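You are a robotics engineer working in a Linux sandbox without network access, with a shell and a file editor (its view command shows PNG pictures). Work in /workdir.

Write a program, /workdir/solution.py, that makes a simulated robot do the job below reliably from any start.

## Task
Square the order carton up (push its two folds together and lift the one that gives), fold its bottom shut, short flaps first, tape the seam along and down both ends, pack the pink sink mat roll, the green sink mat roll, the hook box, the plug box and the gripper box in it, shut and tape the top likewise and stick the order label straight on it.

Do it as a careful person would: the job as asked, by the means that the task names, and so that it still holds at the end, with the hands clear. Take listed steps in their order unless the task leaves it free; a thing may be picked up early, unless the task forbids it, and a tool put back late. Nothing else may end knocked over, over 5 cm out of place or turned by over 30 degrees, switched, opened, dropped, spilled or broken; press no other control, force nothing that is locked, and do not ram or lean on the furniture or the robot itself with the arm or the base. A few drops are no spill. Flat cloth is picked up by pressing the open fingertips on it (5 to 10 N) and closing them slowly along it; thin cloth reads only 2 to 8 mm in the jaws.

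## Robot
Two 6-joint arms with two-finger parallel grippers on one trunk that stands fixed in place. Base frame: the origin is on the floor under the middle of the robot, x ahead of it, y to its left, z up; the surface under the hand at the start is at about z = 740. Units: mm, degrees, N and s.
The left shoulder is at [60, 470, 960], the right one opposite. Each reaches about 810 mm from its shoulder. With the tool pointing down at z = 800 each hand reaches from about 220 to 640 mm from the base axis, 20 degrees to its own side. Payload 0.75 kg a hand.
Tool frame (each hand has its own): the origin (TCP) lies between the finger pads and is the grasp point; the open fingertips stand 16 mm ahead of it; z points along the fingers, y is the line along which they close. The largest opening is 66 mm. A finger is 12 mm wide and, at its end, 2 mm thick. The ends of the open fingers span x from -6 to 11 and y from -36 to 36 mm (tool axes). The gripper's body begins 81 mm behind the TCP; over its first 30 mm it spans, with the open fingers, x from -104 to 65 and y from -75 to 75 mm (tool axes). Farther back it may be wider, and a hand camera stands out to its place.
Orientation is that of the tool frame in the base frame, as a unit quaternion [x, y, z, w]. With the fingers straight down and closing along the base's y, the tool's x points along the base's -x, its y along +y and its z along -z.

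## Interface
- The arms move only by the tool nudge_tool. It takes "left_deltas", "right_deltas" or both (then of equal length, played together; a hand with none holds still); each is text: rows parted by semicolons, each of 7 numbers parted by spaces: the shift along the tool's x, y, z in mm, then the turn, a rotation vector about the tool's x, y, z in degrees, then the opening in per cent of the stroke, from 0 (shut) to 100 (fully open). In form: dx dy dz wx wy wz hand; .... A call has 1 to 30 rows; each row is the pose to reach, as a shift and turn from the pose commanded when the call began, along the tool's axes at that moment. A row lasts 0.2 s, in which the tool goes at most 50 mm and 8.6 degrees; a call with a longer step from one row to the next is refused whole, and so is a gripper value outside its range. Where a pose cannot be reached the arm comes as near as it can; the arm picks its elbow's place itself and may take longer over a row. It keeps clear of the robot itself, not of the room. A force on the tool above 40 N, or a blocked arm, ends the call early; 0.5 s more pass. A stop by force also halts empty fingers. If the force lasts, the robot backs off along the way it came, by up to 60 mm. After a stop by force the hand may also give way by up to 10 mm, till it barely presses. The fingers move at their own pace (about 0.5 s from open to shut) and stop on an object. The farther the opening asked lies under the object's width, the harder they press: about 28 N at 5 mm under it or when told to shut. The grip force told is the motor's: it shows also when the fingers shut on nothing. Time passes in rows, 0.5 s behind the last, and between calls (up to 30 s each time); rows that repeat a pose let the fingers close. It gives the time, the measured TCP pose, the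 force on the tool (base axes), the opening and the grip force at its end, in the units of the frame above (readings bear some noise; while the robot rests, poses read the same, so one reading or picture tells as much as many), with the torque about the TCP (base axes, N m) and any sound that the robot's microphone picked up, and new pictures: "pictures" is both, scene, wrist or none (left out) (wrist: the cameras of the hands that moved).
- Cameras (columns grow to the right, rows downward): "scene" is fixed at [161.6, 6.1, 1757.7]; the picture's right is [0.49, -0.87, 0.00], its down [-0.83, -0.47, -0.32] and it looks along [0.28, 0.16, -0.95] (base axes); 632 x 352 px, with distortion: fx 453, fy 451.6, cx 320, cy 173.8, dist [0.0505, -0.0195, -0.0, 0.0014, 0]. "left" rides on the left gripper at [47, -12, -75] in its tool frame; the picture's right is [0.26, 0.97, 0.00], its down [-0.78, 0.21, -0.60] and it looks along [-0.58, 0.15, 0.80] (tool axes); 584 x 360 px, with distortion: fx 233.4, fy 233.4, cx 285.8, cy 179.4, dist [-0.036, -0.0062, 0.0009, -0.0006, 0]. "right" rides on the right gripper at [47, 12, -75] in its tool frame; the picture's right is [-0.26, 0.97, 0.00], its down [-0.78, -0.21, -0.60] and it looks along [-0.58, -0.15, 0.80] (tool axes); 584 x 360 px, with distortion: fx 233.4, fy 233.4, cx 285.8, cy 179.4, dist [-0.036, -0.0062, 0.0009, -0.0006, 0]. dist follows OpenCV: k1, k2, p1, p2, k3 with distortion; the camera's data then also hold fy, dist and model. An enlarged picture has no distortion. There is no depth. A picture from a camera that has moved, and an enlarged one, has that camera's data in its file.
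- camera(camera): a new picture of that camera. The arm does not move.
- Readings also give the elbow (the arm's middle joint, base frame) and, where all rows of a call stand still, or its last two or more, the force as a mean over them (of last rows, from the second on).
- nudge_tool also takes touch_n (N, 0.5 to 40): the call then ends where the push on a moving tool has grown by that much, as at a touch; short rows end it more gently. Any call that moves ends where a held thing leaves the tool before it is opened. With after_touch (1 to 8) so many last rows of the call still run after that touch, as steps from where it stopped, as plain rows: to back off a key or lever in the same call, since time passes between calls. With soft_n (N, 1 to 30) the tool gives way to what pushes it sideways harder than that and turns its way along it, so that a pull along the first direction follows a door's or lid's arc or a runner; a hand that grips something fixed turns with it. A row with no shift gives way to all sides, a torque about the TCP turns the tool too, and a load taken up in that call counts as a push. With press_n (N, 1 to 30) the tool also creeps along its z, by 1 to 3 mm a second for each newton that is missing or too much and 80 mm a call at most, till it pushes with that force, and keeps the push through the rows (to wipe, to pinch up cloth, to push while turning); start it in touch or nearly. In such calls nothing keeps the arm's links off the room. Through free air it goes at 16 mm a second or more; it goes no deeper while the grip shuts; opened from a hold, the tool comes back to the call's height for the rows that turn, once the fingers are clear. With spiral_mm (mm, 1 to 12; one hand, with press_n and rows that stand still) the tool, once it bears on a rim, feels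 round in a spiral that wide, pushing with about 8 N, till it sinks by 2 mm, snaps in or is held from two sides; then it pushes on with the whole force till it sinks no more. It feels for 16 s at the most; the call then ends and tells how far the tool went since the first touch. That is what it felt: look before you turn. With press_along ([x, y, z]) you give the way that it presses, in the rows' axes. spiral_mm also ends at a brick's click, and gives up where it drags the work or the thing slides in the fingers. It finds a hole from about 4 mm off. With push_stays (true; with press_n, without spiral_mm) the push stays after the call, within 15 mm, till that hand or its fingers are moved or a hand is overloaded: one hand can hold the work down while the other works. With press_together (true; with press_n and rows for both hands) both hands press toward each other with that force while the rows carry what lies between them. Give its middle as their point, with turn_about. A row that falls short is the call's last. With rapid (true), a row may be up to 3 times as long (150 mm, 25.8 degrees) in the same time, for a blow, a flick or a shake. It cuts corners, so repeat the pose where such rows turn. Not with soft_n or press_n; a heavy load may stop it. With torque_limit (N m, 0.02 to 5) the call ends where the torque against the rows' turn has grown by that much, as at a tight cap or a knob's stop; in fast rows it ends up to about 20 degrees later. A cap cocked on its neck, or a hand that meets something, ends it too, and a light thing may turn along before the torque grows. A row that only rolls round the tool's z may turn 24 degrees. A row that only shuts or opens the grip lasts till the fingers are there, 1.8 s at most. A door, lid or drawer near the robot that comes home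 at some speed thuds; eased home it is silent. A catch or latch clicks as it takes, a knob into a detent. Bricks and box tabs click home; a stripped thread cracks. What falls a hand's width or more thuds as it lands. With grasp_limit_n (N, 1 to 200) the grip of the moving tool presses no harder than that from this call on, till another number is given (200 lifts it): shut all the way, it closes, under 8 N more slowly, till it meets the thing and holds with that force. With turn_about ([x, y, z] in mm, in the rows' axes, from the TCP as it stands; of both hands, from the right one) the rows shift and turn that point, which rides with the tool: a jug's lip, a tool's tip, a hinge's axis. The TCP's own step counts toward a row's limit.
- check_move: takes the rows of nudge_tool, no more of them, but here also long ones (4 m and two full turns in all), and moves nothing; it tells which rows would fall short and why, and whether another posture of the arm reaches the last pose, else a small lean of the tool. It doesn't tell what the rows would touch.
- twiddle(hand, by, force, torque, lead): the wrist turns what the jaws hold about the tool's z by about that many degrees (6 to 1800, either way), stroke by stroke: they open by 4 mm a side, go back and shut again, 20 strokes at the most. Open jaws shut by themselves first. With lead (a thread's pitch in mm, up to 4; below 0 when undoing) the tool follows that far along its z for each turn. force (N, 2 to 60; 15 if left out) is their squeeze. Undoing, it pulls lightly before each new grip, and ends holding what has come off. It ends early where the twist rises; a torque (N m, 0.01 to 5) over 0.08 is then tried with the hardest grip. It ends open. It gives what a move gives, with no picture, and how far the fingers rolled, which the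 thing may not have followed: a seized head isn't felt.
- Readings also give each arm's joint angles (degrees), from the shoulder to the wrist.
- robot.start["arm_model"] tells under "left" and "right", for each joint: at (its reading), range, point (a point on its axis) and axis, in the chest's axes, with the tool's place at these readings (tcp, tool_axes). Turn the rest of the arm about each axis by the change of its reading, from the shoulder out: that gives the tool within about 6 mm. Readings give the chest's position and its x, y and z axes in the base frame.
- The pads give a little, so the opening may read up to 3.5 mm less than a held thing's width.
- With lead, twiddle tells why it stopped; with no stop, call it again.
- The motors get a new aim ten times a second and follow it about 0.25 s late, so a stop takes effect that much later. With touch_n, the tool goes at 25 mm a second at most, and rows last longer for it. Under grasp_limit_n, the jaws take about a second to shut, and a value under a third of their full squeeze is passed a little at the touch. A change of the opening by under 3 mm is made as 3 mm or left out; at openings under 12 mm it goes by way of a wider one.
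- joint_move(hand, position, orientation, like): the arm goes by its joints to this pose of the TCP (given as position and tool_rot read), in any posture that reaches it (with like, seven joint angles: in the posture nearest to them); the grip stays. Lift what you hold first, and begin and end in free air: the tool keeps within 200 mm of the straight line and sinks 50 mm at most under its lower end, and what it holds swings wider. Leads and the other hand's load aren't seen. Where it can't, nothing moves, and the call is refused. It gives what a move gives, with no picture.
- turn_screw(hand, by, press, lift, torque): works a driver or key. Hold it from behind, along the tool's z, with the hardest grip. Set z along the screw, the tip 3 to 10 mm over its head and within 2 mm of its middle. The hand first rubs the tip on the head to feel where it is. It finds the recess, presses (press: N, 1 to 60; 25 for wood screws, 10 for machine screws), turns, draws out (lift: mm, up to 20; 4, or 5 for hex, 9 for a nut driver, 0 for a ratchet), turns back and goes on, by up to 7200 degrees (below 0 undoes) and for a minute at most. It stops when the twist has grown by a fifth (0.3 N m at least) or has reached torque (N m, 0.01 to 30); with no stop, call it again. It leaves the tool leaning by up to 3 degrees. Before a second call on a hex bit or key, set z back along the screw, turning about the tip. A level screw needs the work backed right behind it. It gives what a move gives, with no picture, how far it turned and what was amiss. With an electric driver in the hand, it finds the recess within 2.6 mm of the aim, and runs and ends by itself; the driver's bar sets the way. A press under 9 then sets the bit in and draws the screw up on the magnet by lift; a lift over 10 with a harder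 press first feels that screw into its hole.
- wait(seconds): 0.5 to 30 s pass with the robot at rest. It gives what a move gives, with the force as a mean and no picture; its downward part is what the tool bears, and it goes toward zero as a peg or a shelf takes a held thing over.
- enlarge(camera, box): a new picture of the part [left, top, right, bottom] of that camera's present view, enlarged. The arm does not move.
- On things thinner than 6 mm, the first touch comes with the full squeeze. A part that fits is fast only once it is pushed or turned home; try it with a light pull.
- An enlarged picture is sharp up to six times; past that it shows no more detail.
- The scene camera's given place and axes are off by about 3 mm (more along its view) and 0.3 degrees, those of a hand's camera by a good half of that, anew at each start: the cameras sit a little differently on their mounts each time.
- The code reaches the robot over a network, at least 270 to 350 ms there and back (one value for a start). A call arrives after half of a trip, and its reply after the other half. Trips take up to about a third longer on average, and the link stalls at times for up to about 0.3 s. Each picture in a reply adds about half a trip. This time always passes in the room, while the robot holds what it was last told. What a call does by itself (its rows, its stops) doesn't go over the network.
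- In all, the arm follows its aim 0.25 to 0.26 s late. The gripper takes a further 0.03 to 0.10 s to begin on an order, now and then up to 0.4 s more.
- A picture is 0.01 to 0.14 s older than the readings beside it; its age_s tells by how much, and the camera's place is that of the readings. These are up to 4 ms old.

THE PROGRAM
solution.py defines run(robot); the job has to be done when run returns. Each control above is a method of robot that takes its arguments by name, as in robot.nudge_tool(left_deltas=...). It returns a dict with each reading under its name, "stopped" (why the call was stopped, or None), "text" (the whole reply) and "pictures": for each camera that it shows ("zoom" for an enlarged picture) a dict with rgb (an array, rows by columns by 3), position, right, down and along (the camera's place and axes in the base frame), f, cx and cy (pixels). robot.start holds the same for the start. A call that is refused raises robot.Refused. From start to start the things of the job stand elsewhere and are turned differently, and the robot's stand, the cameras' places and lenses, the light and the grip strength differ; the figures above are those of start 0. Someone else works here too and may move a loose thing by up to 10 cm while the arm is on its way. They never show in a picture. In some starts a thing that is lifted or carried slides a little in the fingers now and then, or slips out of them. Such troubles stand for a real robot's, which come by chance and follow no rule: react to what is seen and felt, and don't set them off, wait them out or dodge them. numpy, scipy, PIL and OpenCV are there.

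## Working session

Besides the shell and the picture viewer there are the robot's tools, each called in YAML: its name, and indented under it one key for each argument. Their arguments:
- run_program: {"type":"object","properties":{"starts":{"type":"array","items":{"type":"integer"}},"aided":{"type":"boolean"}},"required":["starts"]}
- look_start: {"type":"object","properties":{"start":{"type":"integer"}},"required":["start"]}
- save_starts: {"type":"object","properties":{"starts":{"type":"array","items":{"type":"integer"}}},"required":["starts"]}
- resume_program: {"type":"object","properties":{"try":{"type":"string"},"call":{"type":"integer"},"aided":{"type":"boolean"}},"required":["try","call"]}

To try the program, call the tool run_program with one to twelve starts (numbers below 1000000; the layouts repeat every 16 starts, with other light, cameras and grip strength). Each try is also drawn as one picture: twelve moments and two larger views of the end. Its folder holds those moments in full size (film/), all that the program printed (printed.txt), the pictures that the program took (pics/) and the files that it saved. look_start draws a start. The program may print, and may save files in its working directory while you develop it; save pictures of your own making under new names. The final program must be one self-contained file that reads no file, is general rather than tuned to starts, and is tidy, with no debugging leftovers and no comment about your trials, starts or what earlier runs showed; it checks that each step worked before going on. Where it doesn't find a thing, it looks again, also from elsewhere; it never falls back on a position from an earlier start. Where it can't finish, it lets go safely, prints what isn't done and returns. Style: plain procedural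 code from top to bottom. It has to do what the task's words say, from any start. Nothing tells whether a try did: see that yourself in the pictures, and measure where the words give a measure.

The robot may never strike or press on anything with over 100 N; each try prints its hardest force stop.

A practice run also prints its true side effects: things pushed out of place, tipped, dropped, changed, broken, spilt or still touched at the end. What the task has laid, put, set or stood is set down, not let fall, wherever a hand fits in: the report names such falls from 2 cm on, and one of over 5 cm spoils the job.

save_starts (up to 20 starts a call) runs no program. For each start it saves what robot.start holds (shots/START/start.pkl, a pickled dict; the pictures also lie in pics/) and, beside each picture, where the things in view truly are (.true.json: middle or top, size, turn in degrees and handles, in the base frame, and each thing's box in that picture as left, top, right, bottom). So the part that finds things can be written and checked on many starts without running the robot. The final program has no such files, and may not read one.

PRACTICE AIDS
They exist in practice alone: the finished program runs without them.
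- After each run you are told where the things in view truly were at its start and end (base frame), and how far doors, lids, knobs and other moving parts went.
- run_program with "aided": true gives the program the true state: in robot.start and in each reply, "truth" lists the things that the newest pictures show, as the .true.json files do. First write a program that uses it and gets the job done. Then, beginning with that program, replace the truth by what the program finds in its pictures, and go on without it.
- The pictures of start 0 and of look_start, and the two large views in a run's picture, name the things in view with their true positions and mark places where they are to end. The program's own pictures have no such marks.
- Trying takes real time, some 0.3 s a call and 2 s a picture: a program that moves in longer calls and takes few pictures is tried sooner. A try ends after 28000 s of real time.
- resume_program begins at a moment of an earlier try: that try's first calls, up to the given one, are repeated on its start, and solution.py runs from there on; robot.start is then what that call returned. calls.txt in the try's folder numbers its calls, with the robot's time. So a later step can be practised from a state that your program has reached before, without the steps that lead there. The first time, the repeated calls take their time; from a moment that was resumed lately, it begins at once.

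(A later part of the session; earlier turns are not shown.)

```bash
cd /workdir && cat dev/carton.py dev/calib.py dev/things.py dev/main.py dev/aid.py dev/full.py
```

```text
# ---------------------------------------------------------------- the carton

TABLE = 740
LENGTH, WIDTH, FLAP, BOARD = 240, 170, 86, 3.6
LONG_HINGE, SHORT_HINGE = 50.5, 46.5  # from the middle of the walls
FLAT = 2  # the angle between the walls of the flat carton


def carton_solids(centre, axes, shear, ahead, behind):
    """The carton's panels. The axes run along the long walls, across them and through the tube.

    ahead and behind give the flaps' angles at the tube's two ends (0: in line with the wall,
    90: shut), in the order: short walls at -e and +e, long walls at +t and -t.
    """
    e, t, a = axes.T
    s = cos(shear) * e + sin(shear) * t
    out = []
    for k, (middle, along, length, hinge) in enumerate((
            (-LENGTH / 2 * e, -s, WIDTH, SHORT_HINGE), (LENGTH / 2 * e, s, WIDTH, SHORT_HINGE),
            (WIDTH / 2 * s, -e, LENGTH, LONG_HINGE), (-WIDTH / 2 * s, e, LENGTH, LONG_HINGE))):
        outward = np.cross(along, a)
        middle = centre + middle + BOARD / 2 * outward
        out.append(solid(middle, frame(a, along), length + 1, BOARD, 2 * hinge))
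        for end, angle in ((a, ahead[k]), (-a, behind[k])):
            d = cos(angle) * end - sin(angle) * outward
            out.append(solid(middle + hinge * end + FLAP / 2 * d, frame(d, along), length - 6, BOARD, FLAP))
    return out


def lying(x, y, yaw, shear):
    """The carton on a long wall, its bottom flaps towards the robot."""
    centre = A(x, y, TABLE + BOARD + WIDTH / 2 * sin(shear))
    return carton_solids(centre, turn(Z, yaw) @ frame(-X, -Y), shear, [0] * 4, [0] * 4)


def standing(x, y, yaw, shear, *flaps):
    """The carton with an open end up: on its other end's flaps or, once that is shut, on that."""
    lower = 90 if S['upright'] else 0
    return carton_solids(A(x, y, hinge_height() - SHORT_HINGE), turn(Z, yaw), shear, flaps, [lower] * 4)


def hinge_height():
    return TABLE + (BOARD / 2 if S['upright'] else FLAP) + LONG_HINGE + SHORT_HINGE


def measure(model, guess, spread):
    """Fit a model of the carton to the scene camera's picture; failing that, search wider and with the hands' cameras too."""
    def attempt(dx, dy, turned):
        start = guess + np.r_[dx, dy, turned, np.zeros(len(guess) - 3)]
        x, found = fit(lambda x: (model(*x), cams), start, spread, CARDBOARD, spans=(40, 30, 20, 10, 5, 3))
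        LOOK(model, start, spread, cams, x, found)
        return share(found) - norm(x[:2] - guess[:2]) / 1500, x

    cams = [view('scene', A(*guess[:2], 830), 250)]
    score, x = attempt(0, 0, 0)
    if score < 0.5:
        cams = [view('scene', A(*guess[:2], 830), 320)] + [view(h) for h in HANDS]
        around = [(60 * dx, 70 * dy, 0) for dx in (-1, 0, 1) for dy in (-1, 0, 1)] + [(0, 0, -25), (0, 0, 25)]
        score, x = max([(score, x)] + [attempt(*offset) for offset in around], key=lambda result: result[0])
    require(score > 0.3, 'the carton is not as expected')
    S['carton'], S['panels'] = x, model(*x)
    return x


def place():
    """The middle between the standing carton's short hinges, and the directions of its long and short walls."""
    x, y, yaw, shear = S['carton'][:4]
    return A(x, y, hinge_height()), turn(Z, yaw) @ X, turn(Z, yaw + shear) @ X


def look(flaps):
    measure(standing, np.r_[S['carton'][:4], flaps], (15, 15, 5, 0.3 if S['upright'] else 6) + (10,) * 4)
    return place()


def spot():
    """Where the carton stands to be shut: x, y and yaw."""
    return A(410, -10, -2) if S['upright'] else A(398, -10, 0)


# ---------------------------------------------------------------- calibration

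DOWN = frame(-Z, -X)
WORK = A(430, 20, 780)

# Postures of the left arm from which its camera sees the flat carton; the right arm mirrors them.
VIEWS = A([[10, 22, 112, -100, 58, -103], [-35, 47, 53, -38, 60, -100], [-78, 36, 66, 30, 68, -57],
           [-42, 19, 96, 0, 65, 8], [-65, 3, 122, 70, 44, 74], [-9, 48, 50, -23, 101, 121]])


def parking(hand):
    """The pose at rest in which the arm hides the least of the table from the scene camera."""
    def rest(waist):
        M = turn(Z, waist)
        return S['shoulder'][hand] + M @ A(190, -25, 160), M @ DOWN, 100

    def hidden(waist):
        return (first_hit(lens, pixels, arm_solids(hand, *rest(waist)[:2], 66)) >= 0) @ weights - waist / 4000

    lens = {**S['lens'], **{k: A(S['lens'][k]) for k in ('position', 'right', 'down', 'along')}}
    points = np.mgrid[270:660:20, -450:451:20, 760:901:140].reshape(3, -1).T
    weights = np.where(abs(points[:, 1]) < 200, 3, points[:, 2] < 800)
    pixels, weights = project(lens, points), weights / weights.sum()
    return rest(min((0, -30, -60, -90), key=hidden))


def park(*hands):
    move(step=45, deg=8, **{h: [up(at(h), max(0, 1000 - at(h)[0][2]))] for h in hands})
    move(step=45, deg=8, **{h: swing(h, parking(h)) for h in hands})


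def survey():
    shots = [picture('scene', WORK, 230)]
    for h in HANDS:
        for q in VIEWS * A(SIDE[h], 1, 1, SIDE[h], 1, SIDE[h]):
            go(h, *swing(h, tool_at(h, q)), step=45, deg=8, hold=2)
            shots.append(picture(h))
        park(h)
    return shots + [picture('scene', WORK, 230)]


def colour_gains(cams):
    """Gains that give the table its true colour in a camera's pictures: it is the bluest large thing there."""
    x, y = np.mgrid[320:630:8, -560:561:8].reshape(2, -1)
    colours = []
    for cam in cams:
        pixels = project(cam, np.column_stack([x, y, np.full(len(x), TABLE)]))
        pixels = pixels[in_picture(cam, pixels) & (first_hit(cam, pixels, cam['hiding']) < 0)].astype(int)
        colours.append(cam['rgb'][pixels[:, 1], pixels[:, 0]] + 1.0)
    colours = np.vstack(colours)
    blue = np.log(colours[:, 2] / colours[:, 0])
    return A(120, 130, 138) / np.median(colours[abs(blue - np.percentile(blue, 80)) < 0.08], 0)


def calibrate():
    """Find the errors of the joints' readings and of the cameras' mounts from views of the flat carton."""
    def errors(x):
        return {'scene': x[3:9], 'left': x[9:21], 'right': x[21:]}

    def model(x):
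        return lying(*x[:3], FLAT), [righted(cam, errors(x)) for cam in shots]

    spread = np.r_[15, 15, 4, 4, 4, 6, [0.3] * 3, 2 * ([1] * 3 + [2.5] * 3 + [2] * 3 + [0.17] * 3)]
    park(*HANDS)
    for _ in range(3):
        shots = survey()
        S['gains'] = {name: colour_gains([cam for cam in shots if cam['name'] == name]) for name in S['errors']}
        shots = [balanced(cam) for cam in shots]
        patches = [patch for cam in shots for patch in blobs(cam, CARDBOARD, TABLE + 8)]
        for centre, _, yaw in sorted(patches, key=lambda patch: norm(patch[1] - A(LENGTH + WIDTH, 2 * (FLAP + LONG_HINGE))))[:5]:
            guess = np.r_[centre, wrap(yaw + 90, 180), np.zeros(30)]
            x, found = fit(model, guess, spread, CARDBOARD, spans=(45, 35, 25, 15, 8, 4, 3, 3))
            T('calib', f1(x), i0(100 * found[:, 0] / (found[:, 1] + 1e-9)))
            if (found[:, 0] >= 0.5 * found[:, 1] - 5).all():
                S['errors'], S['carton'] = errors(x), np.r_[x[:3], FLAT]
                S['aim'], S['trim'] = {h: pose(h) for h in HANDS}, {h: np.zeros(6) for h in HANDS}
                return
    raise Trouble('the flat carton was not found')


# ---------------------------------------------------------------- the goods, the tape gun and the label

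GUN_HUB, GUN_HANDLE = A(-105.5, 60, 27), A(-227, 33, 0)  # from the roller, as the gun lies

# For each thing: a colour, and the size and middle height of what shows in it (of the gun, its hub).
THINGS = {
    'pink sink mat roll': (tinted(-6, 20, 0.15, 0.62), A(200, 37.5, 37.5), 20),
    'green sink mat roll': (tinted(114, 34, 0.13), A(200, 37.5, 37.5), 20),
    'hook box': (tinted(174, 19, 0.14), A(80, 45, 35), 17.5),
    'plug box': (tinted(47, 11, 0.33), A(50, 50, 35), 17.5),
    'gripper box': (pale, A(70, 40, 30), 15),
    'tape gun': (tinted(3, 11, 0.4), A(71, 71, 1), 56),
    'label': (pale, A(114, 76, 1), 74.5),
}


def drum(centre, axes, diameter, length):
    """A cylinder along the third axis, as a prism of six blocks."""
    return [solid(centre, axes @ turn(Z, a), diameter * 0.99, diameter * 0.265, length) for a in range(0, 180, 30)]


def shape(name, x, y, yaw):
    _, size, height = THINGS[name]
    centre, axes = A(x, y, TABLE + height), turn(Z, yaw)
    if name == 'tape gun':
        return drum(centre, axes, *size[1:]) + [solid(centre + axes @ (GUN_HANDLE - GUN_HUB), axes, 126, 22, 30)]
    if 'roll' in name:
        return drum(centre, axes @ frame(X, Z), size[1], size[0])
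    return [solid(centre, axes, *size)]


def candidates(name, cam):
    """Where this picture has patches of the thing's colour and about its size, the likeliest first."""
    tint, size, height = THINGS[name]
    out = []
    for centre, sides, yaw in sorted(blobs(cam, tint, TABLE + height), key=lambda blob: norm(blob[1] - size[:2] - size[2] / 4)):
        fitting = (sides > 0.4 * size[:2]).all() and (sides < size[:2] + 12 + 1.8 * size[2]).all()
        if fitting and 220 < centre[0] < 800 and abs(centre[1]) < 560 and all(norm(centre - other[:2]) > 15 for other in out):
            out.append(A(*centre, yaw))
    return out[:4]


def recognise(name, cam, guess, turns=(0,), least=0.55):
    """The thing's place (x, y, yaw), if this share of its outline fits the picture near the guess."""
    cam = {**cam, 'hiding': cam['hiding'] + S['panels']}
    fits = [fit(lambda x: (shape(name, *x), [cam]), guess + A(0, 0, more), (15, 15, 15), THINGS[name][0],
                spans=(25, 15, 8, 4, 3), spacing=6) for more in turns]
    place, ((found, shown),) = max(fits, key=lambda f: f[1][0, 0])
    T('recognise', name, cam['name'], f1(place), found, shown, SEEN(name, cam, guess, turns))
    return place if found > max(15, least * shown) else None


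def search(name, cam, least=0.6):
    turns = range(0, 360, 20) if name == 'tape gun' else (0, -10, 10) if 'roll' in name else range(0, 180, 30)
    for guess in candidates(name, cam):
        close = view('scene', A(*guess[:2], TABLE + 30), 200 if name == 'tape gun' else 120) if cam['name'] == 'scene' else cam
        place = recognise(name, close, guess, turns, least)
        if place is not None:
            return place
    return None


def find(name, hand):
    """Look for a thing with the scene camera and, failing that, with a hand's camera from several places."""
    side = SIDE[hand]
    for least in (0.6, 0.45):
        place = search(name, view('scene', A(450, 330 * side, TABLE), 330), least)
        for x, y, heading in ((420, 300, -80), (290, 300, 0), (440, 200, 60), (500, 330, 0), (350, 330, -110)):
            if place is None:
                go(hand, up(at(hand), max(0, 990 - at(hand)[0][2])))
                go(hand, *swing(hand, (A(x, side * y, 990), turn(Z, side * heading) @ DOWN)), hold=2)
                place = search(name, view(hand), least)
        if place is not None:
            return place
        park(hand)
    raise Trouble(f'the {name} was not found')


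def hover(name, hand, over):
    """Bring the hand down to over(place, rise), looking at the thing on the way; begin anew if it has moved."""
    def sighted():
        for camera in ('scene', hand) if name == 'label' else (hand, 'scene'):
            cam = view(hand) if camera == hand else view('scene', A(*place[:2], TABLE + 50), 120)
            seen = recognise(name, cam, place, least=least)
            if seen is not None:
                return seen
        return None

    place = find(name, hand)
    for least in (0.55, 0.55, 0.45, 0.4):
        for rise in (120, 45):
            go(hand, *swing(hand, over(place, rise)), step=40, fix=1)
            seen = sighted()
            T('note', 'hover', rise, WHERE(name))
            if seen is None or norm(seen - place) > 12:
                break
            place = seen
        else:
            return place
        go(hand, over(place, 120))
        place = seen if seen is not None else search(name, view(hand))
        if place is None:
            park(hand)
            place = find(name, hand)
    raise Trouble(f'the {name} could not be made out from close by')


# ---------------------------------------------------------------- the job

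def seal():
    spread()
    ck('s1' if S['upright'] else 's0')
    shut_short()
    hold_short()
    shut_long()
    ck('c1' if S['upright'] else 'c0')
    tape()
    ck('t1' if S['upright'] else 't0')


def let_go():
    """Open the fingers and lift both hands clear."""
    for h in HANDS:
        S['loads'][h].clear()
        grip(h, 100, grasp_limit_n=200)
        park(h)


def job(first=0):
    steps = [('calibrate', calibrate), ('square the carton up', square_up), ('stand it up', stand_up), ('shut and tape the bottom', seal),
             ('turn it over', turn_over), ('pack the goods', pack), ('shut and tape the top', seal), ('stick the label on', stick_label)]
    for k, (name, step) in enumerate(steps):
        if k < first:
            continue
        try:
            step()
            ck(str(k + 1))
        except Trouble as trouble:
            print(f'Stopped, as {trouble}. Not done: ' + '; '.join(name for name, _ in steps[k:]) + '.')
            snap((420, 0, 830), 330); hcam('left'); hcam('right')
            return
    print('ALL DONE')

import pickle,base64,zlib
_log=open('log.txt','w')
def print(*a): _log.write(' '.join(map(str,a)).replace(', ',',')+'\n'); _log.flush()
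def f1(v): return np.round(A(v),1).tolist()
def i0(v): return np.round(v).astype(int).tolist()
class Proxy:
    def __init__(s,r): s.r=r; s.truth=r.start.get('truth',[]); s.fresh=False
    def __getattr__(s,k):
        f=getattr(s.r,k)
        if k in('start','Refused'): return f
        def call(**a):
            o=f(**a); s.fresh=bool(o.get('truth'))
            if s.fresh: s.truth=o['truth']
            if k=='nudge_tool':
                x=[l for l in o['text'].split('\n') if l.strip() and not l.startswith(('left_','right_','time_s','chest','truth','done','ran all','right joints','left joints','stops so'))]
                if x: print('   >>',' | '.join(x)[:200])
            return o
        return call
def ck(name):
    wait(0.5)
    d={k:v for k,v in S.items() if k not in('robot','reply')}; d['time']=S['reply']['time_s']
    d['lens']={**d['lens'],'rgb':np.zeros(d['lens']['rgb'].shape,np.uint8)}
    pickle.dump(d,open(f'ck_{name}.pkl','wb'))
def resume(robot):
    S.update(pickle.loads(zlib.decompress(base64.b64decode(CK)))); S['robot']=Proxy(robot); S['reply']=robot.start; S.setdefault('heard',[]); S.setdefault('gun drift',np.zeros(3))
def snap(P=(420,0,830),w=230): return picture('scene',A(P),w)
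def hcam(h): return picture(h)
def hzoom(h,P,w):
    p0,R=pose(h); s=SIDE[h]
    c=project(dict(position=p0+R@A(47,-12*s,-75),right=R@unit([0.26*s,0.97,0]),down=R@unit([-.78,.21*s,-.6]),along=R@unit([-.58,.15*s,.8]),f=233.4,cx=285.8,cy=179.4),P)
    try: return S['robot'].enlarge(camera=h,box=[int(max(0,c[0]-w)),int(max(0,c[1]-w*.6)),int(min(584,c[0]+w)),int(min(360,c[1]+w*.6))])['pictures']['zoom']
    except S['robot'].Refused as e: print(e)
def truth(): return {t['name'].replace('order carton ',''):t for t in S['robot'].truth}
def short(k): return {'left bottom flap':'LB','right bottom flap':'RB','front bottom flap':'FB','back bottom flap':'BB','left top flap':'LT','right top flap':'RT','front top flap':'FT','back top flap':'BT','left wall':'sh','right wall':'sh'}.get(k)
def told():
    Tt=truth()
    s=' '.join(f"{k}={v:.0f}" for k,v in sorted({short(k):t['now'] for k,t in Tt.items() if short(k) and 'now' in t}.items()) if abs(v)>2.5)
    if 'back wall' in Tt and 'sh=' not in s: s+=f" sh={180-Tt['back wall']['now']:.0f}"
    if 'inside' in Tt: s+=f" in{i0(Tt['inside']['top'])},{Tt['inside']['yaw']:.0f}"
    return s
def T(tag,*more,pic=False,hands=HANDS):
    if tag in('calib','recognise','lay out','note'): return print(tag,*more)
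    if pic: snap()
    s=' '.join(map(str,(tag,*more)))+f" t={S['reply'].get('time_s'):.0f}"
    for h in ([hands] if isinstance(hands,str) else hands):
        s+=f" |{h[0]} p{i0(pose(h)[0])} m{i0(miss(h))} u{i0(S['push'][h][:3])} F{i0(force(h))} w{width(h):.0f}"
    print(s,'|| '+told() if S['robot'].fresh else '')
_looks=[]
def LOOK(model,guess,spread,cams,x,found):
    print('  look',model.__name__,i0(guess),'->',f1(x[:4]),i0(x[4:]),i0(found),'||',told())
    _looks.append(dict(model=model.__name__,upright=S.get('upright'),guess=A(guess),spread=spread,x=x.copy(),truth=S['robot'].truth,cams=[{**c,'rgb':np.clip(c['rgb'],0,255).astype(np.uint8)} for c in cams]))
    pickle.dump(_looks,open('looks.pkl','wb'))
def flaps(*a): pass
def TWIST(): return 'tz%.2f/%.2f q4=%d'%(rotvec(reading('right')[1].T@S['told']['right'][1])[2]/5,A(S['reply']['right_wrist_torque'])@reading('right')[1][:,2],S['reply']['right_joint angles'][4])
_guns=[]
def PEEK(): print('peek',GUN([view('scene',roller()+S['aim']['right'][1][:,0]*90,150),view('left'),view('right')]))
def GUN(cams=None):
    if cams: _guns.append(([{**c,'rgb':np.clip(c['rgb'],0,255).astype(np.uint8)} for c in cams],pose('right'),truth(),S['seat'].copy(),S['panels'])); pickle.dump(_guns,open('gun.pkl','wb'))
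    g=truth().get('red tape gun'); p,R=pose('right')
    if not g: return 'nogun'
    return f"handle{f1(R.T@(A(g['handles'][0])-p))} centre{f1(R.T@(A(g['centre'])-p))}"
def WHERE(name):
    return [i0(t['centre']) for t in S['robot'].truth if t['name'][-8:]==name[-8:]]
def LB(): return [(i0(x['centre']),round(x['yaw']+90,1),x.get('tilt'),i0(x['foot_top_z'])) for x in S['robot'].truth if x['name']=='order label']
_walls=[]
def WALL(cam,edge,t):
    y,z=np.meshgrid(np.arange(-70,70,.7),np.arange(10,-110,-.7))
    im=sample(cam['rgb'],project(cam,edge+y[...,None]*t+z[...,None]*Z)); im=np.clip(im*(170/np.percentile(im,90)),0,255).astype(np.uint8)
    for k in range(0,110,20): cv2.line(im,(0,int((10+k)/.7)),(10,int((10+k)/.7)),(255,0,0))
    _walls.append(im); cv2.imwrite('walls.png',np.hstack(_walls)[...,::-1])
def RL():
    Tt=truth(); g=Tt.get('red tape gun'); c=Tt.get('inside')
    if not g or not c: return ''
    yaw=wrap(c['yaw'],180); M=turn(Z,yaw); cen,h=A(g['centre']),A(g['handles'][0])
    R=pose('right')[1]; d=unit(cen-h); n=R@gun_in_hand(S['seat'])[1][:,2]; n=unit(n-(n@d)*d)
    u=turn(n,-np.degrees(np.arctan2(18,88.5)))@d; v=np.cross(n,u)
    r=cen+141.5*u-51*v; top=hinge_height()+6
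    return 'true',i0(M.T@(r-A(*c['top'][:2],top))),'low',g['foot_top_z'][0]-top,'n',f1(M.T@n*57.3)[::2]
_seen=[]
def SEEN(name,cam,guess,turns):
    _seen.append((name,{**cam,'rgb':cv2.imencode('.jpg',np.clip(cam['rgb']/S['gains'][cam['name']],0,255).astype(np.uint8),[1,97])[1]},guess,turns,S['gains'][cam['name']],S['robot'].truth)); pickle.dump(_seen,open('seen.pkl','wb')); return ''
def run(robot):
    begin(robot); S['robot']=Proxy(robot); S['upright']=False
    job()
```

```bash
cd /workdir && cat dev/open_up.py dev/close.py
```

```text
# ---------------------------------------------------------------- opening the carton

class Flap:
    """Tool poses at a flap. n points from its hinge into the carton; the wrist tilts along the hinge towards t."""

    def __init__(self, hinge, n, t, along, tilt, camera=1):
        self.hinge, self.n, self.t, self.tilt, self.camera = hinge + along * t, n, t, tilt, camera

    def way(self, angle):
        return sin(angle) * self.n + cos(angle) * Z

    def axes(self, angle, tilt=None):
        tilt, d = self.tilt if tilt is None else tilt, self.way(angle)
        return frame(-cos(tilt) * d - sin(tilt) * self.t, self.camera * (cos(tilt) * self.t - sin(tilt) * d))

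    def pinch(self, angle, opening=0, r=62, lean=None):
        return self.hinge + r * self.way(angle), self.axes(angle if lean is None else lean), opening

    def push(self, angle, lean, opening, r, tilt=None, off=2):
        """The outer fingertip on the flap's outside."""
        point = self.hinge + r * self.way(angle) + off * self.way(angle - 90)
        return tip(point + 0.33 * opening * self.way(lean + 90), self.axes(lean, tilt), opening)


def lay_out():
    """Slide the flat carton to where both folds are free for the fingers."""
    cam, sides = view('scene'), {1: [300], -1: [-240]}
    for name in list(THINGS)[:5]:
        for place in candidates(name, cam)[:1]:
            solids = shape(name, *place)
            for x, y, _ in placed(solids, *edge_points(solids, 10)[:2]):
                if abs(x - 445) < 140:
                    sides[np.sign(place[1])].append(y)
    goal = A(445, (min(sides[1]) + max(sides[-1])) / 2, 0)
    T('lay out', f1(goal), i0([min(sides[1]), max(sides[-1])]))

    def fingers(place, z):
        return {h: [tip(A(*place[:2], z) + turn(Z, place[2]) @ (SIDE[h] * 125 * Y), turn(X, -10 * SIDE[h]) @ DOWN, 0)] for h in HANDS}

    for _ in range(3):
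        place = measure(lying, S['carton'], (30, 30, 8, 0.1))[:3]
        if (abs(place - goal) < (15, 8, 3)).all():
            return
        move(step=45, **{h: swing(h, w[0]) for h, w in fingers(place, TABLE + 120).items()})
        move(**fingers(place, TABLE + 30))
        for h in HANDS:
            bear(h, 5 * Z)
        move(step=8, give=0, **fingers(place, TABLE + 10))
        for way in (goal, goal):
            move(step=8, give=12, free=Z, **fingers(way, TABLE + 10))
            T('slide')
        for h in HANDS:
            bear(h)
        move(**{h: [(pose(h)[0] + 40 * Z, at(h)[1])] for h in HANDS}, give=0)
        S['carton'][:3] = goal
        park(*HANDS)


def corner(hand):
    """The edge of the fingertips on the camera's side."""
    p, R = pose(hand)
    return p + R @ A(9, 0, 16)


def at_fold(hand, y, z, lean):
    """The open fingers along a fold of the lying carton, their inner edge at y from its first middle."""
    M = turn(Z, S['carton'][2])
    R = M @ turn(X, -SIDE[hand] * lean) @ frame(-Z, -SIDE[hand] * Y)
    return tip(A(*S['carton'][:2], TABLE + z) + y * M[:, 1] - 9 * R[:, 0], R, 100)


def squeeze(angle, newtons, rise, give=0, shift=0):
    """Hold the two folds where they are when the walls meet at this angle; gives their distance."""
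    fold = (LENGTH + WIDTH) / 2 - shift
    high = np.interp(angle, (50, 95), (0, 28))
    left = at_fold('left', fold + BOARD * sin(angle) - high / np.tan(np.radians(max(angle, 90))), 4 + high,
                   np.interp(angle, (45, 95), (12, 36)))
    right = at_fold('right', fold - LENGTH - WIDTH * cos(angle) - 2 * sin(angle), rise + WIDTH * (sin(angle) - sin(FLAT)),
                    np.interp(angle, (40, 100, 125), (20, 5, 15)))
    way = unit(left[0] - right[0])
    bear('left', newtons * way + 2 * Z * (angle < 50))
    bear('right', -newtons * way)
    move(step=6, hold=1, give=give, left=[left], right=[right])
    return norm(corner('left') - corner('right'))


def start_fold(rise):
    """Push the flat carton's folds together and lift the right one; tells whether the walls part."""
    def both(out, z, lean):
        return {h: [at_fold(h, SIDE[h] * ((LENGTH + WIDTH) / 2 + out[k]), z, lean[k])] for k, h in enumerate(HANDS)}

    move(step=45, **{h: swing(h, w[0]) for h, w in both((-20, -20), 130, (-10, -10)).items()})
    move(**both((-20, -20), 24, (-15, -15)), fix=1)
    move(step=6, **both((24, 36), 24, (-15, -15)))
    move(step=10, **both((7, 7), 24, (12, 20)), fix=1)
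    for h in HANDS:
        bear(h, 3 * Z)
    move(step=8, hold=1, give=0, **both((7, 7), 2, (12, 20)))
    floor = {h: corner(h)[2] - TABLE for h in HANDS}
    T('floor', f1(list(floor.values())), pic=True)
    if max(floor.values()) < 9:
        bear('right')
        go('right', at_fold('right', -(LENGTH + WIDTH) / 2 - 3, floor['right'] + rise, 20), step=5, fix=2)
        for newtons in (5, 12):
            span = squeeze(FLAT, newtons, floor['right'] + rise)
            T('touch', round(span, 1), round(corner('right')[2] - TABLE - floor['right'], 1))
        for angle, newtons in ((9, 13), (10, 17), (22, 15)):
            closer = span - squeeze(angle, newtons, floor['right'] + rise)
            T('lift', angle, round(closer, 1))
            if closer > 20:
                break
        if 4 < closer < 20:
            return True
        squeeze(FLAT, 6, floor['right'] + rise + 3)
    for h in HANDS:
        bear(h)
    move(give=0, **{h: [(pose(h)[0] + A(0, 8 * SIDE[h], 4), at(h)[1]), (pose(h)[0] + 60 * Z, at(h)[1])] for h in HANDS})
    park(*HANDS)
    return False


def square_up():
    """Open the carton and bend it past square, so that it stays open."""
    for rise in (3.5, 5, 2, 4, 3):
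        lay_out()
        if start_fold(rise):
            break
    else:
        raise Trouble('the carton did not open')
    ck('p')
    for angle in (32, 44, 56, 68, 80, 90, 100):
        shift = min(WIDTH * (1 - cos(angle)), S['carton'][1] + 93)
        span = squeeze(angle, np.interp(angle, (30, 60), (13, 8)), 6, give=10, shift=shift)
        if span < 280:
            break
        T('open', angle, round(span), round(np.sqrt(LENGTH ** 2 + WIDTH ** 2 + 2 * LENGTH * WIDTH * cos(angle))), pic=angle in (56, 80, 100))
    fold = (LENGTH + WIDTH) / 2 - shift

    def on_wall(angle, off=0):
        return at_fold('right', fold - LENGTH - WIDTH * cos(angle) - 3 - off, WIDTH * sin(angle), np.interp(angle, (100, 125), (5, 15)))

    bear('left')
    bear('right', A(0, -3, 9))
    move(step=8, give=0, left=[at_fold('left', fold + 30, 32, 36), at_fold('left', fold + 85, 75, 36)], right=[on_wall(106), on_wall(112)])
    T('alone', pic=True)
    go('left', at_fold('left', fold + 175, 150, 36))
    for angle in (120, 128, 135):
        go('right', on_wall(angle), step=8, give=8)
        T('bend', angle, pic=angle == 135)
    bear('right')
    go('right', *[on_wall(angle, 3) for angle in range(128, 70, -8)], step=6, give=0)
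    T('eased', pic=True)
    go('right', up(on_wall(80, 30), 70))
    park(*HANDS)
    x, y, yaw, _ = S['carton']
    shear = measure(lying, A(*(A(x, y, 0) + turn(Z, yaw) @ Y * (fold - LENGTH / 2))[:2], yaw, 90), (15, 30, 5, 20))[3]
    require(abs(shear - 90) < 25, 'the carton does not stay open')


def holds_board(hand):
    return 0.8 < width(hand) < 9


def stand_up():
    """Take the open carton by a bottom flap, tip it bottom up and turn its seam towards the robot."""
    def held(centre, M, opening=0):
        hinge = -WIDTH / 2 * A(cos(shear), sin(shear), 0) + A(0, -BOARD / 2, LONG_HINGE)
        p, R, _ = Flap(hinge, Y, -X, 30, 35).pinch(0)
        return centre + M @ p, M @ R, opening

    def tipped(t, clear):
        M = turn(Z, yaw * (1 - t)) @ turn(Y, 90 * t - 90) @ turn(Z, 90)
        centre = A(x, y, 0) + (spot() - A(x, y, 0)) * min(1, 2 * t)
        return held(centre + (TABLE + clear + abs(M[2]) @ A(0, WIDTH / 2 * sin(shear) + BOARD, FLAP + LONG_HINGE)) * Z, M)

    def turned(t, clear):
        M = turn(Z, 90 - 90 * t) @ turn(X, clear / 4)
        return held(spot() + (TABLE + clear + FLAP + LONG_HINGE) * Z, M)

    for _ in range(4):
        x, y, yaw, shear = measure(lying, S['carton'], (25, 30, 6, 20))
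        first = (*tipped(0, 0)[:2], 85)
        before = up(back(first, 75), 12)
        go('right', *swing('right', up(before, 140)), step=45)
        go('right', before, fix=1)
        go('right', first, step=12, fix=1)
        grip('right', 0)
        T('flap', pic=True)
        if holds_board('right'):
            break
        grip('right', 85)
        go('right', before, up(before, 140), step=15, give=0)
        park('right')
    else:
        raise Trouble('the bottom flap was missed')
    go('right', *[tipped(t, 14) for t in np.linspace(0, 1, 7)], step=15, deg=5, give=0)
    T('tipped', pic=True)
    go('right', *[turned(t, 22) for t in np.linspace(0, 1, 7)], step=15, deg=4, give=0)
    T('turned', pic=True)
    go('right', turned(1, 1), step=6, hold=1, give=0)
    grip('right', 100)
    go('right', back(at('right'), 70), step=15, give=0)
    park('right')
    S['carton'] = A(*spot()[:2], 0, shear)
    look([0] * 4)


# ---------------------------------------------------------------- shutting an end

def together(flaps, way, **how):
    return move(**{h: way(f) for h, f in flaps.items()}, **how)


def fold(flaps, peak, rest, pinched=45):
    """Turn pinched flaps part of the way, push them on with one finger, and let them spring back."""
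    def pushed(f, angle, off=2):
        return f.push(angle, np.interp(angle, (25, 60, 90), (25, 10, 0)), 100, 66, np.interp(angle, (25, 90), (1, 0.6)) * f.tilt, off)

    together(flaps, lambda f: [f.pinch(a) for a in np.linspace(15, pinched, 4)], step=10, deg=5, give=0)
    T('p45')
    together(flaps, lambda f: [f.pinch(pinched, 100)], hold=2, give=0)
    for angles in np.array_split(np.r_[25:peak:10, peak], 4):
        together(flaps, lambda f: [pushed(f, a) for a in angles], step=10, deg=5, give=15)
        T('fold', angles[-1], pic=angles[-1] == peak)
    together(flaps, lambda f: [*[pushed(f, a, 10) for a in range(peak - 20, rest - 11, -10)], up(pushed(f, rest - 10, 10), 30)], step=15)


def withdraw(*hands):
    """Open the fingers, draw them back and park the hands."""
    move(hold=2, give=0, **{h: [at(h, 100)] for h in hands})
    move(step=15, give=0, **{h: [back(at(h), 70)] for h in hands})
    park(*hands)


def take_long_flaps(where):
    """Pinch both long flaps and set the carton square on a spot by them."""
    def long_flaps(C, e, t):
        return {h: Flap(C + SIDE[h] * (WIDTH + BOARD) / 2 * t + 4 * Z, SIDE[h] * np.cross(Z, e), -e, 0, 10) for h in HANDS}

    for _ in range(3):
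        both, angle = long_flaps(*place()), -S['carton'][6:].mean()
        move(step=45, **{h: swing(h, up(f.pinch(angle, 100, lean=15), 110)) for h, f in both.items()})
        together(both, lambda f: [up(f.pinch(angle, 100, lean=15), 60)], fix=1)
        together(both, lambda f: [f.pinch(angle, 100, lean=15)], step=15)
        together(both, lambda f: [f.pinch(max(12, angle))], hold=3, give=0)
        T('pinch', pic=True)
        if all(map(holds_board, HANDS)):
            break
        withdraw(*HANDS)
        look(S['carton'][4:])
    else:
        raise Trouble('the long flaps were missed')
    S['carton'] = A(*where, 90)
    both = long_flaps(*place())
    together(both, lambda f: [f.pinch(max(15, angle))], step=8, hold=1, give=6)
    T('square')
    return both


def flare(where):
    """Bend the long flaps outwards a little, so that a hand fits between them."""
    both = take_long_flaps(where)
    together(both, lambda f: [f.pinch(a) for a in (25, 35, 46, 35, 20)], step=10, deg=5, give=0)
    together(both, lambda f: [f.pinch(20, 50)], hold=2, give=0)
    together(both, lambda f: [back(f.pinch(20, 50), 70)], step=15, give=0)
    park(*HANDS)
    look((0, 0, -18, -18))


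def spread():
    """Bend the long flaps out of the short flaps' way."""
    fold(take_long_flaps(spot()), 105, 50)
    park(*HANDS)
    look((0, 0, -50, -50))


def shut_short():
    """Crease both short flaps inwards; the hand that is not folding steadies the carton."""
    for _ in range(3):
        C, e, t = place()
        n = np.cross(t, Z)
        near, far = Flap(C - 122 * e, n, t, 10, 22), Flap(C + 122 * e, -n, -t, 18, 38)
        start = {'left': near.pinch(0, 80), 'right': far.pinch(0, 80, lean=12)}
        flaps(0, 0, -50, -50)
        move(step=45, **{h: swing(h, up(back(start[h], 60), 40)) for h in HANDS})
        move(**{h: [back(start[h], 60)] for h in HANDS}, fix=1)
        move(step=15, **{h: [start[h]] for h in HANDS})
        move(left=[at('left', 0)], right=[far.pinch(12)], hold=3, give=0)
        T('pinch', pic=True)
        if all(map(holds_board, HANDS)):
            break
        withdraw(*HANDS)
        look((0, 0, -50, -50))
    else:
        raise Trouble('the short flaps were missed')
    flaps(None, 12, -50, -50)
    fold({'left': near}, 122, 70)
    flaps(70, None, -50, -50)
    R = frame(0.5 * n - 0.15 * t - 0.87 * Z, -n)
    go('left', tip(C - 160 * e + 70 * Z, R, 100), tip(C - 140 * e - 15 * Z, R, 100), step=20)
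    go('left', tip(C - 124 * e - 15 * Z, R, 100), step=8, give=0)
    fold({'right': far}, 122, 70, 36 if S['upright'] else 45)
    flaps(66, 66, -50, -50)


def hold_short():
    """Hold both short flaps down with the left hand's open fingers between their edges."""
    def between_flaps(x, z):
        return tip(C + x * e + 57 * t + z * Z, turn(e, -5) @ frame(-Z, -t), 100)

    def aside(x, y, z, lean):
        return tip(C + x * e + y * t + z * Z, frame(sin(lean) * t - cos(lean) * Z, -t), 0)

    C, e, t = look((66, 66, -50, -50))
    far = Flap(C + 122 * e, -e, -t, 18, 27)
    go('right', far.push(60, 0, 0, 45, off=22))
    go('right', *[far.push(a, 0, 0, 45) for a in (65, 80, 95, 105)], step=10, give=8)
    T('hold')
    flaps(66, 105, -50, -50)
    go('left', up(back(at('left'), 30), 70), between_flaps(-60, 70), between_flaps(-24, 45))
    go('left', between_flaps(-24, 10), between_flaps(-22, -18), step=10, give=5)
    T('near')
    go('left', between_flaps(0, -20), step=6, give=5)
    T('wedge', pic=True)
    flaps(105, 105, -50, -50)
    go('right', aside(85, -55, 20, 25), aside(75, -110, 85, 35), aside(45, -185, 85, 60), step=20)
    T('free')


def shut_long():
    """Fold the long flaps over the short ones, and leave the left hand pressing both down at the seam."""
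    for _ in range(3):
        C, e, t = look((100, 100, -50, -50))
        right = Flap(C - (WIDTH + BOARD) / 2 * t + 4 * Z, t, -e, 102, 54, -1)
        first = right.pinch(-50, 100, 60, lean=-32)
        above = (first[0] + 60 * right.way(-45), *first[1:])
        go('right', up(above, 20), above)
        go('right', first, step=12)
        go('right', right.pinch(-42, 0, 60, lean=-32), right.pinch(-32, 0, 60), step=7, hold=2, give=0)
        T('pinch', pic=True)
        if holds_board('right'):
            break
        go('right', at('right', 100), above, up(above, 60), step=12, give=0)
    else:
        raise Trouble('the right long flap was missed')
    flaps(105, 105, -50, None)
    for angles in ((-20, -10, 0), (12, 24, 36), (46, 55)):
        go('right', *[right.pinch(a, 0, 60) for a in angles], step=10, deg=5, give=10)
        T('right', angles[-1])
    flaps(90, 90, -50, 55)
    left = Flap(C + (WIDTH + BOARD) / 2 * t + 4 * Z, -t, -e, -20, 28)
    first = left.pinch(-50, 100, 64, lean=-40)
    go('left', up(at('left'), 45), shifted(at('left'), A(0, 30, 90, 0, 0, 0)), step=15)
    go('left', (first[0] + 60 * left.way(-45), *first[1:]))
    go('left', first, step=12)
    T('left -50', pic=True)
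    flaps(90, 90, None, 55)
    for angles in ((-50, -40, -30, -20), (-10, 0, 10), (22, 34, 45)):
        go('left', *[left.push(a, -30, 100, 62) for a in angles], step=10, deg=5, give=15)
        T('left', angles[-1])
    flaps(90, 90, 65, 65)
    move(left=[left.push(53, -20, 100, 60), left.push(61, -7, 100, 58)], right=[right.pinch(a, 0, 60) for a in (58, 59)],
         step=8, deg=5, give=20)
    T('65', pic=True)
    grip('right', 25)
    go('right', (at('right')[0] - 38 * e + 8 * Z, at('right')[1]), step=12, give=0)
    go('right', shifted(at('right'), A(0, -150, 70, 0, 0, 0)))
    flaps(90, 90, 90, 90)
    for _ in range(3):
        go('left', tip(C + 15 * e + 6 * Z, frame(sin(30) * e - cos(30) * Z, -e), 100), step=6, give=45)
        T('down')
    look([90] * 4)
```

```bash
cd /workdir && cat dev/tape.py
```

```text
# ---------------------------------------------------------------- taping

# The gun's axes: from the handle to the roller, from the roller to the blade, and up as it lies.
HELD = turn(Y, -10) @ np.diag([-1.0, 1, -1])
GUN_GRIP, GUN_MASS = A(-195, 33, -11), A(-120, 45, 0)
ROLLER = -HELD @ GUN_GRIP


def gun_in_hand(seat):
    """The gun's roller and axes in the tool frame, when it has slid, swivelled and pried the fingers apart by this much."""
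    turned = turn(Z, seat[4]) @ turn(Y, seat[3])
    return seat[:3] + turned @ ROLLER, turned @ HELD


def gun_pose(roller, axes, *opening):
    R = axes @ (turn(Y, S['seat'][3]) @ HELD).T
    return (A(roller) - R @ gun_in_hand(S['seat'])[0], R, *opening)


def roller():
    p, R = pose('right')
    return p + R @ gun_in_hand(S['seat'])[0]


def gun_solids(seat, p, R):
    """The rounded handle as two blocks, and the tape on its roll, on its way to the roller and on the roller."""
    offset, held = gun_in_hand(seat)
    centre, axes = p + R @ offset, R @ held
    return ([solid(centre + axes @ GUN_HANDLE, axes, 126, *size) for size in ((22, 24), (16, 30))]
            + drum(centre + axes @ (GUN_HUB * A(1, 1, 0)), axes, 108, 48)
            + [solid(centre + axes @ A(-34, 39, 0), axes @ turn(Z, -62), 100, 1, 48)] + drum(centre, axes, 25, 48))


def holds_gun():
    return 17 < width('right') < 40


def see_grasp():
    """Measure with the hand's own camera how the gun sits in the fingers; it shifts there a little at every push."""
    require(holds_gun(), 'the tape gun slipped from the fingers')
    p, R = pose('right')
    cams = [{**view('right'), 'hiding': []}]
    fits = [fit(lambda x: (gun_solids(x, p, R)[:2], cams), S['grasp'] + A(0, 0, out, swivel, 0), (12, 2, 15, 10, 6),
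                tinted(3, 13, 0.3, bright=0.06), spans=(40, 25, 15, 8, 4), spacing=2)
            for out, swivel in ((0, 0), (30, 0), (0, -20), (0, 20))]
    grasp, found = max(fits, key=lambda f: share(f[1]) - norm(f[0] - S['grasp']) / 300)
    if share(found) > 0.45:
        S['grasp'] = grasp
    S['seat'] = S['grasp'] + S['gun offset']
    T('note', 'grasp', f1(grasp), i0(found[0]), GUN(cams))


def see_gun():
    """Measure the grasp, and with the other cameras how far the gun is off the place that follows from it."""
    def tint(rgb):
        return tinted(29, 11, 0.58)(rgb) | THINGS['tape gun'][0](rgb)

    see_grasp()
    p, R = pose('right')
    cams = [{**cam, 'hiding': cam['hiding'] + S['panels']} for cam in (view('scene', (roller() + p) / 2, 150), view('left'))]
    offset, found = fit(lambda x: (gun_solids(S['grasp'] + x, p, R), cams), S['gun offset'], (3, 2, 3, 1, 2), tint,
                        spans=(25, 15, 8, 4), spacing=5)
    T('note', 'offset', f1(offset), i0(found), GUN(cams))
    if share(found) > 0.25:
        S['gun offset'] = np.clip(offset, *np.outer((-1, 1), (10, 8, 10, 3, 4)))
    S['seat'] = S['grasp'] + S['gun offset']


def gun_rolled(place, angle, *opening):
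    """The gun rolled up from its place by this angle, with its nose on the table."""
    roller = A(*place[:2], 0) - turn(Z, place[2]) @ GUN_HUB - angle / 2 * X
    roller[2] = TABLE + 12 * sin(angle) + 29 * cos(angle)
    yaw = np.interp(angle, (10, 82), (wrap(place[2]), -20))
    return gun_pose(roller, turn(Z, yaw) @ turn(A(cos(25), sin(25), 0), angle), *opening)


def gun_upright(lean, e=X):
    t = np.cross(Z, e)
    return turn(t, -lean) @ np.column_stack([-Z, e, -t])


GUN_AWAY = A(480, -260, 920), gun_upright(10)
GUN_ROLL = (8, 20, 35, 50, 66, 82)


def roll_gun(place, angles):
    """Roll the gun up or down about its nose, since it would swivel in the fingers if carried flat."""
    for angle in angles:
        S['loads']['right']['gun'] = -4.5 * Z * min(1, 0.6 + angle / 150) * (angle > 0), HELD @ (GUN_MASS - GUN_GRIP) * min(1, angle / 62)
        if holds_gun():
            go('right', gun_rolled(place, angle), step=10, deg=4, give=0)
            T('gun roll', angle, hands='right')


def release_gun():
    S['loads']['right'].clear()
    grip('right', 90)
    go('right', up(at('right'), 130), step=15, give=0)


def grasp_gun():
    """Close the fingers on the handle of the lying gun; gives the gun's place."""
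    S['grasp'], S['gun offset'], S['seat'] = np.zeros((3, 5))
    for _ in range(3):
        place = hover('tape gun', 'right', lambda place, rise: up(gun_rolled(place, 0, 90), rise + 10))
        go('right', gun_rolled(place, 0), step=10, fix=1)
        grip('right', 0)
        T('gun')
        if holds_gun():
            return place
        release_gun()
        park('right')
    raise Trouble('the tape gun was missed')


def sits_well():
    along, _, out, swivel, _ = S['grasp']
    return along > -32 and out < 13 and abs(swivel - 6) < 13


def take_gun():
    """Lift the gun, anew if it slips or does not sit well, and bring it above the far wall."""
    for last in (False, False, False, True):
        place = grasp_gun()
        if S['gun drift'] is not None:
            S['gun home'], S['gun drift'] = place + S['gun drift'], None
        roll_gun(place, GUN_ROLL)
        if holds_gun():
            go('right', up(gun_rolled(place, GUN_ROLL[-1]), 70), gun_pose(*GUN_AWAY), step=20, deg=5)
        T('gun up')
        if not holds_gun():
            release_gun()
            park('right')
            continue
        see_gun()
        if sits_well() or last:
            break
        put_gun_back()
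    S['shift'] = np.zeros(3)
    see_grasp()
    go('right', gun_at(152, -160, 30, 16), gun_at(152, 0, 30, 16), step=20, fix=1)
    see_gun()


def put_gun_back():
    """Lay the gun down where it was taken from, and slide it there if it has ended elsewhere."""
    home = S['gun home']
    go('right', gun_pose(*GUN_AWAY), up(gun_rolled(home, GUN_ROLL[-1]), 70), step=20, deg=5)
    see_grasp()
    go('right', up(gun_rolled(home, GUN_ROLL[-1]), 20), step=20, deg=5, fix=1)
    roll_gun(home, (*GUN_ROLL[::-1], 0))
    T('gun down')
    for last in (False, False, True):
        release_gun()
        place = recognise('tape gun', view('right'), home)
        drift = home - (find('tape gun', 'right') if place is None else place)
        S['gun drift'] = A(*drift[:2], wrap(drift[2]))
        T('note', 'drift', f1(S['gun drift']))
        if norm(S['gun drift'] * A(1, 1, 1.5)) < 20 or last:
            break
        grasp_gun()
        go('right', gun_rolled(home, 0), step=8, deg=3, give=10, fix=1)
    park('right')


def on_seam(x, y, z):
    """A point given from the middle of the shut carton's upper side."""
    C, e, t = place()
    return C + x * e + y * t + (z + 6) * Z


def gun_at(x, y, z, lean):
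    """The pose with the roller at this point. At the wall the gun is set a little askew, against its swivelling."""
    for skew in range(5 if z < 0 else 0, -13, -1):
        p, R = gun_pose(on_seam(x, y, z), gun_upright(lean, turn(Z, skew) @ place()[1]))
        if arm('right', p, R)[0][1] < 63 and reach('right', p, R) < 565:
            break
    return p, R


def roll(x, y, z, lean, press=(0, 0, 0), step=6):
    """Take the roller to a point, pressing so that this force comes back; what it is off by shifts the next aim."""
    bear('right', press, ROLLER)
    p, R = gun_at(x, y, z, lean)
    go('right', (p + S['shift'], R), step=step, deg=4, give=0)
    error = on_seam(x, y, z) - roller()
    S['shift'] = limited(S['shift'] + error, 20)
    if norm(press):
        facing = unit(press)
        S['shift'] += (np.clip(-error[2], -8, 8) * facing[2] - S['shift'] @ facing) * facing
    T('roll', x, z, round(norm(press)), i0(-error @ turn(Z, S['carton'][2])), i0(S['shift']), TWIST(), *RL(), hands='right')
    return norm(error)


def rips():
    """How often tape was heard to come off the roll since last asked."""
    count = S['heard'].count('rip')
    S['heard'].clear()
    return count


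def face_wall(z):
    """Bring the roller before the far wall at this height; take the gun anew if it no longer sits well."""
    for last in (False, True):
        if roller()[2] > on_seam(0, 0, 0)[2]:
            go('right', gun_at(154, 0, 0, 12), step=12)
        roll(147, 0, z, 7, step=10)
        see_gun()
        if sits_well() or last:
            break
        go('right', gun_at(154, 0, 0, 12), gun_at(152, 0, 30, 16), gun_at(152, -160, 30, 16), step=15)
        put_gun_back()
        take_gun()


def tape_wall():
    """Push the roller against the far wall at three heights, deeper and deeper till tape is heard to come off."""
    for z in (-50, -30, -11):
        for depth in (15, 21, 26, 26):
            face_wall(z)
            for x in (145, 141):
                roll(x, 0, z, 7)
            rips()
            roll(136 - depth, 0, z, 7, 3.5 * place()[1], step=30)
            roll(145, 0, z, 7, step=10)
            see_grasp()
            if rips():
                break


def tape_seam(stops):
    """Roll along the seam from stop to stop; go over a stretch again where no tape came off."""
    for start, x in zip(stops, stops[1:]):
        for y in (0, 0, 7, -7):
            rips()
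            if roll(x, y, 14, 2, press=6.5 * Z, step=8) < 22 and rips():
                break
            roll(x, y, 28, 2)
            roll(start, y, 26, 2)
            see_gun()
            roll(start, y, 22, 2)
            roll(start, y, 14, 2, press=6.5 * Z)
        else:
            raise Trouble('the tape does not take on the seam')


def press_down(flat, newtons):
    """Hold the carton down with the left hand's fingertips."""
    go('left', up(flat, 30), step=15, fix=1)
    go('left', up(flat, 4), step=10, give=0)
    bear('left', newtons * Z, 16 * Z)
    go('left', flat, step=10, give=0)


def tape_half():
    """Roll the tape up the far wall and along the seam past its middle, and tear it off."""
    _, e, _ = place()
    tape_wall()
    for x, z in ((143, 12), (128, 23)):
        roll(x, 0, z, 5)
    see_gun()
    for x, z in ((114, 23), (102, 21)):
        roll(x, 0, z, 2)
    roll(101, 0, 14, 2, press=7 * Z)
    tape_seam((101, 72))
    bear('left')
    go('left', up(at('left'), 5), step=5, give=0)
    go('left', shifted(at('left'), A(-10, 10, 30, 0, 0, 0)), step=15)
    press_down(tip(on_seam(10, 64, 0), turn(e, -45) @ frame(-Z, -e), 0), 10)
    T('hold')
    tape_seam((72, 38, 5, -28))
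    for x, y, z in ((-32, 0, 45), (-45, -15, 130)):
        roll(x, y, z, 8, step=10)
    bear('left')
    go('left', up(at('left'), 60), step=15, give=0)
    park('left')


def tape_shows(cam, points):
    """Whether each row of points across the seam is redder in its middle than at its ends, or glares there."""
    colours = sample(cam['rgb'], project(cam, A(points)))
    board = np.median(np.hstack([colours[:, :5], colours[:, -5:]]), 1)
    more = (np.median(colours[:, 5:-5], 1) - board) / board[:, :1]
    print('  tape', i0(100 * (more[:, 0] - more[:, 1])), i0(100 * more.min(1)))
    return ((more[:, 0] - more[:, 1] > 0.04) | (more.min(1) > 0.08)).all()


def taped():
    """Whether tape shows on the seam's near half, and whether on its far half and well down the far wall."""
    across = np.r_[-44:-31:3, -15:16:3, 32:45:3]
    _, e, t = look([90] * 4)
    cam = view('scene', on_seam(0, 0, 0), 150)
    near, far = (tape_shows(cam, [[on_seam(end * x, y, 0) for y in across] for x in range(10, 111, 20)]) for end in (-1, 1))
    stand = on_seam(207, -76, 33), turn(Z, S['carton'][2]) @ frame(A(0.46, 0.53, -0.71), A(0.87, -0.4, 0.27)), 100
    go('right', *swing('right', up(stand, 70)), stand, step=40, hold=1)
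    cam = view('right')
    go('right', up(stand, 70))
    error, _ = fit(lambda x: (S['panels'], [moved(cam, x, cam['position'])]), np.zeros(6), (3, 3, 3, 1, 1, 1), CARDBOARD,
                   spans=(20, 10, 5, 3), spacing=6)
    cam = moved(cam, error, cam['position'])
    WALL(cam, on_seam(LENGTH / 2 + BOARD, 0, 0), t)
    park('right')
    return near, tape_shows(cam, [[on_seam(LENGTH / 2 + BOARD, y, -z) for y in across] for z in (12, 30, 50)]) and far


def turn_carton(goal):
    """Turn the shut carton to this yaw on its spot, stroke by stroke, with two opposite corners between the open fingers."""
    def home(yaw):
        return A(*spot()[:2], hinge_height() + 6) + (0 if S['upright'] else 24 * abs(sin(yaw))) * X - 10 * X

    def stroke(corner):
        """How far the left hand can take this corner round."""
        bearing = wrap(yaw + np.degrees(np.arctan2(corner[1] * WIDTH, corner[0] * LENGTH)))
        return round(np.clip(goal - yaw, 28 - bearing, 145 - bearing)) * (28 <= bearing <= 160), bearing

    def cage(more, off=0, high=0):
        M, centre, out = turn(Z, yaw + more), home(yaw + more) + (start - home(yaw)) * (1 - more / by), {}
        for h, side in SIDE.items():
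            outward, way = side * M @ unit(corner), unit(A(0.25, -0.35 * side, -0.9))
            point = centre + side * M @ (corner * A(LENGTH / 2 + BOARD, WIDTH / 2 + BOARD, 0)) + (off - 13) * outward
            out[h] = tip(point + 33 * way + high * Z, frame(way, outward), 100)
        return out

    def carry(*cages, **how):
        move(**{h: [c[h] for c in cages] for h in HANDS}, **how)

    slack = 3
    for tolerance in (4, 4, 4, 4, 6, 8, 10):
        start, yaw = on_seam(0, 0, 0), S['carton'][2]
        if abs(goal - yaw) < tolerance:
            S['carton'][2] = wrap(yaw, 180)
            return place()
        corner = max(A([1, 1, 0], [-1, 1, 0], [-1, -1, 0], [1, -1, 0]), key=lambda c: (abs(stroke(c)[0]), stroke(c)[1]))
        by = stroke(corner)[0]
        move(step=45, **{h: swing(h, w) for h, w in cage(0, 41, 72).items()})
        carry(cage(0, 41), step=20, fix=1)
        carry(cage(0), step=8, give=0)
        T('caged', pic=True)
        carry(*map(cage, np.linspace(0, by + slack * np.sign(by), abs(by) // 8 + 2)[1:]), cage(by), step=10, deg=4, give=0)
        T('spun', pic=True)
        carry(cage(by, 41), cage(by, 41, 72), step=15, give=0)
        park(*HANDS)
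        S['carton'][:3] = *(home(yaw + by) + 10 * X)[:2], yaw + by
        look([90] * 4)
        slack = np.clip(slack + 0.7 * (yaw + by - S['carton'][2]) * np.sign(by), 0, 14)
    raise Trouble('the carton does not turn')


def tape():
    """Tape the seam and both ends in two overlapping strips; the left hand is holding the flaps down."""
    for _ in range(5):
        take_gun()
        tape_half()
        put_gun_back()
        near, far = taped()
        if near and far:
            turn_carton(0)
            return
        _, e, _ = turn_carton(165 if far else -15)
        flat = tip(on_seam(15, 0, 0), frame(sin(30) * e - cos(30) * Z, -e), 100)
        go('left', *swing('left', up(flat, 60)), step=45)
        press_down(flat, 15)
    raise Trouble('the tape does not cover the seam and both ends')
```

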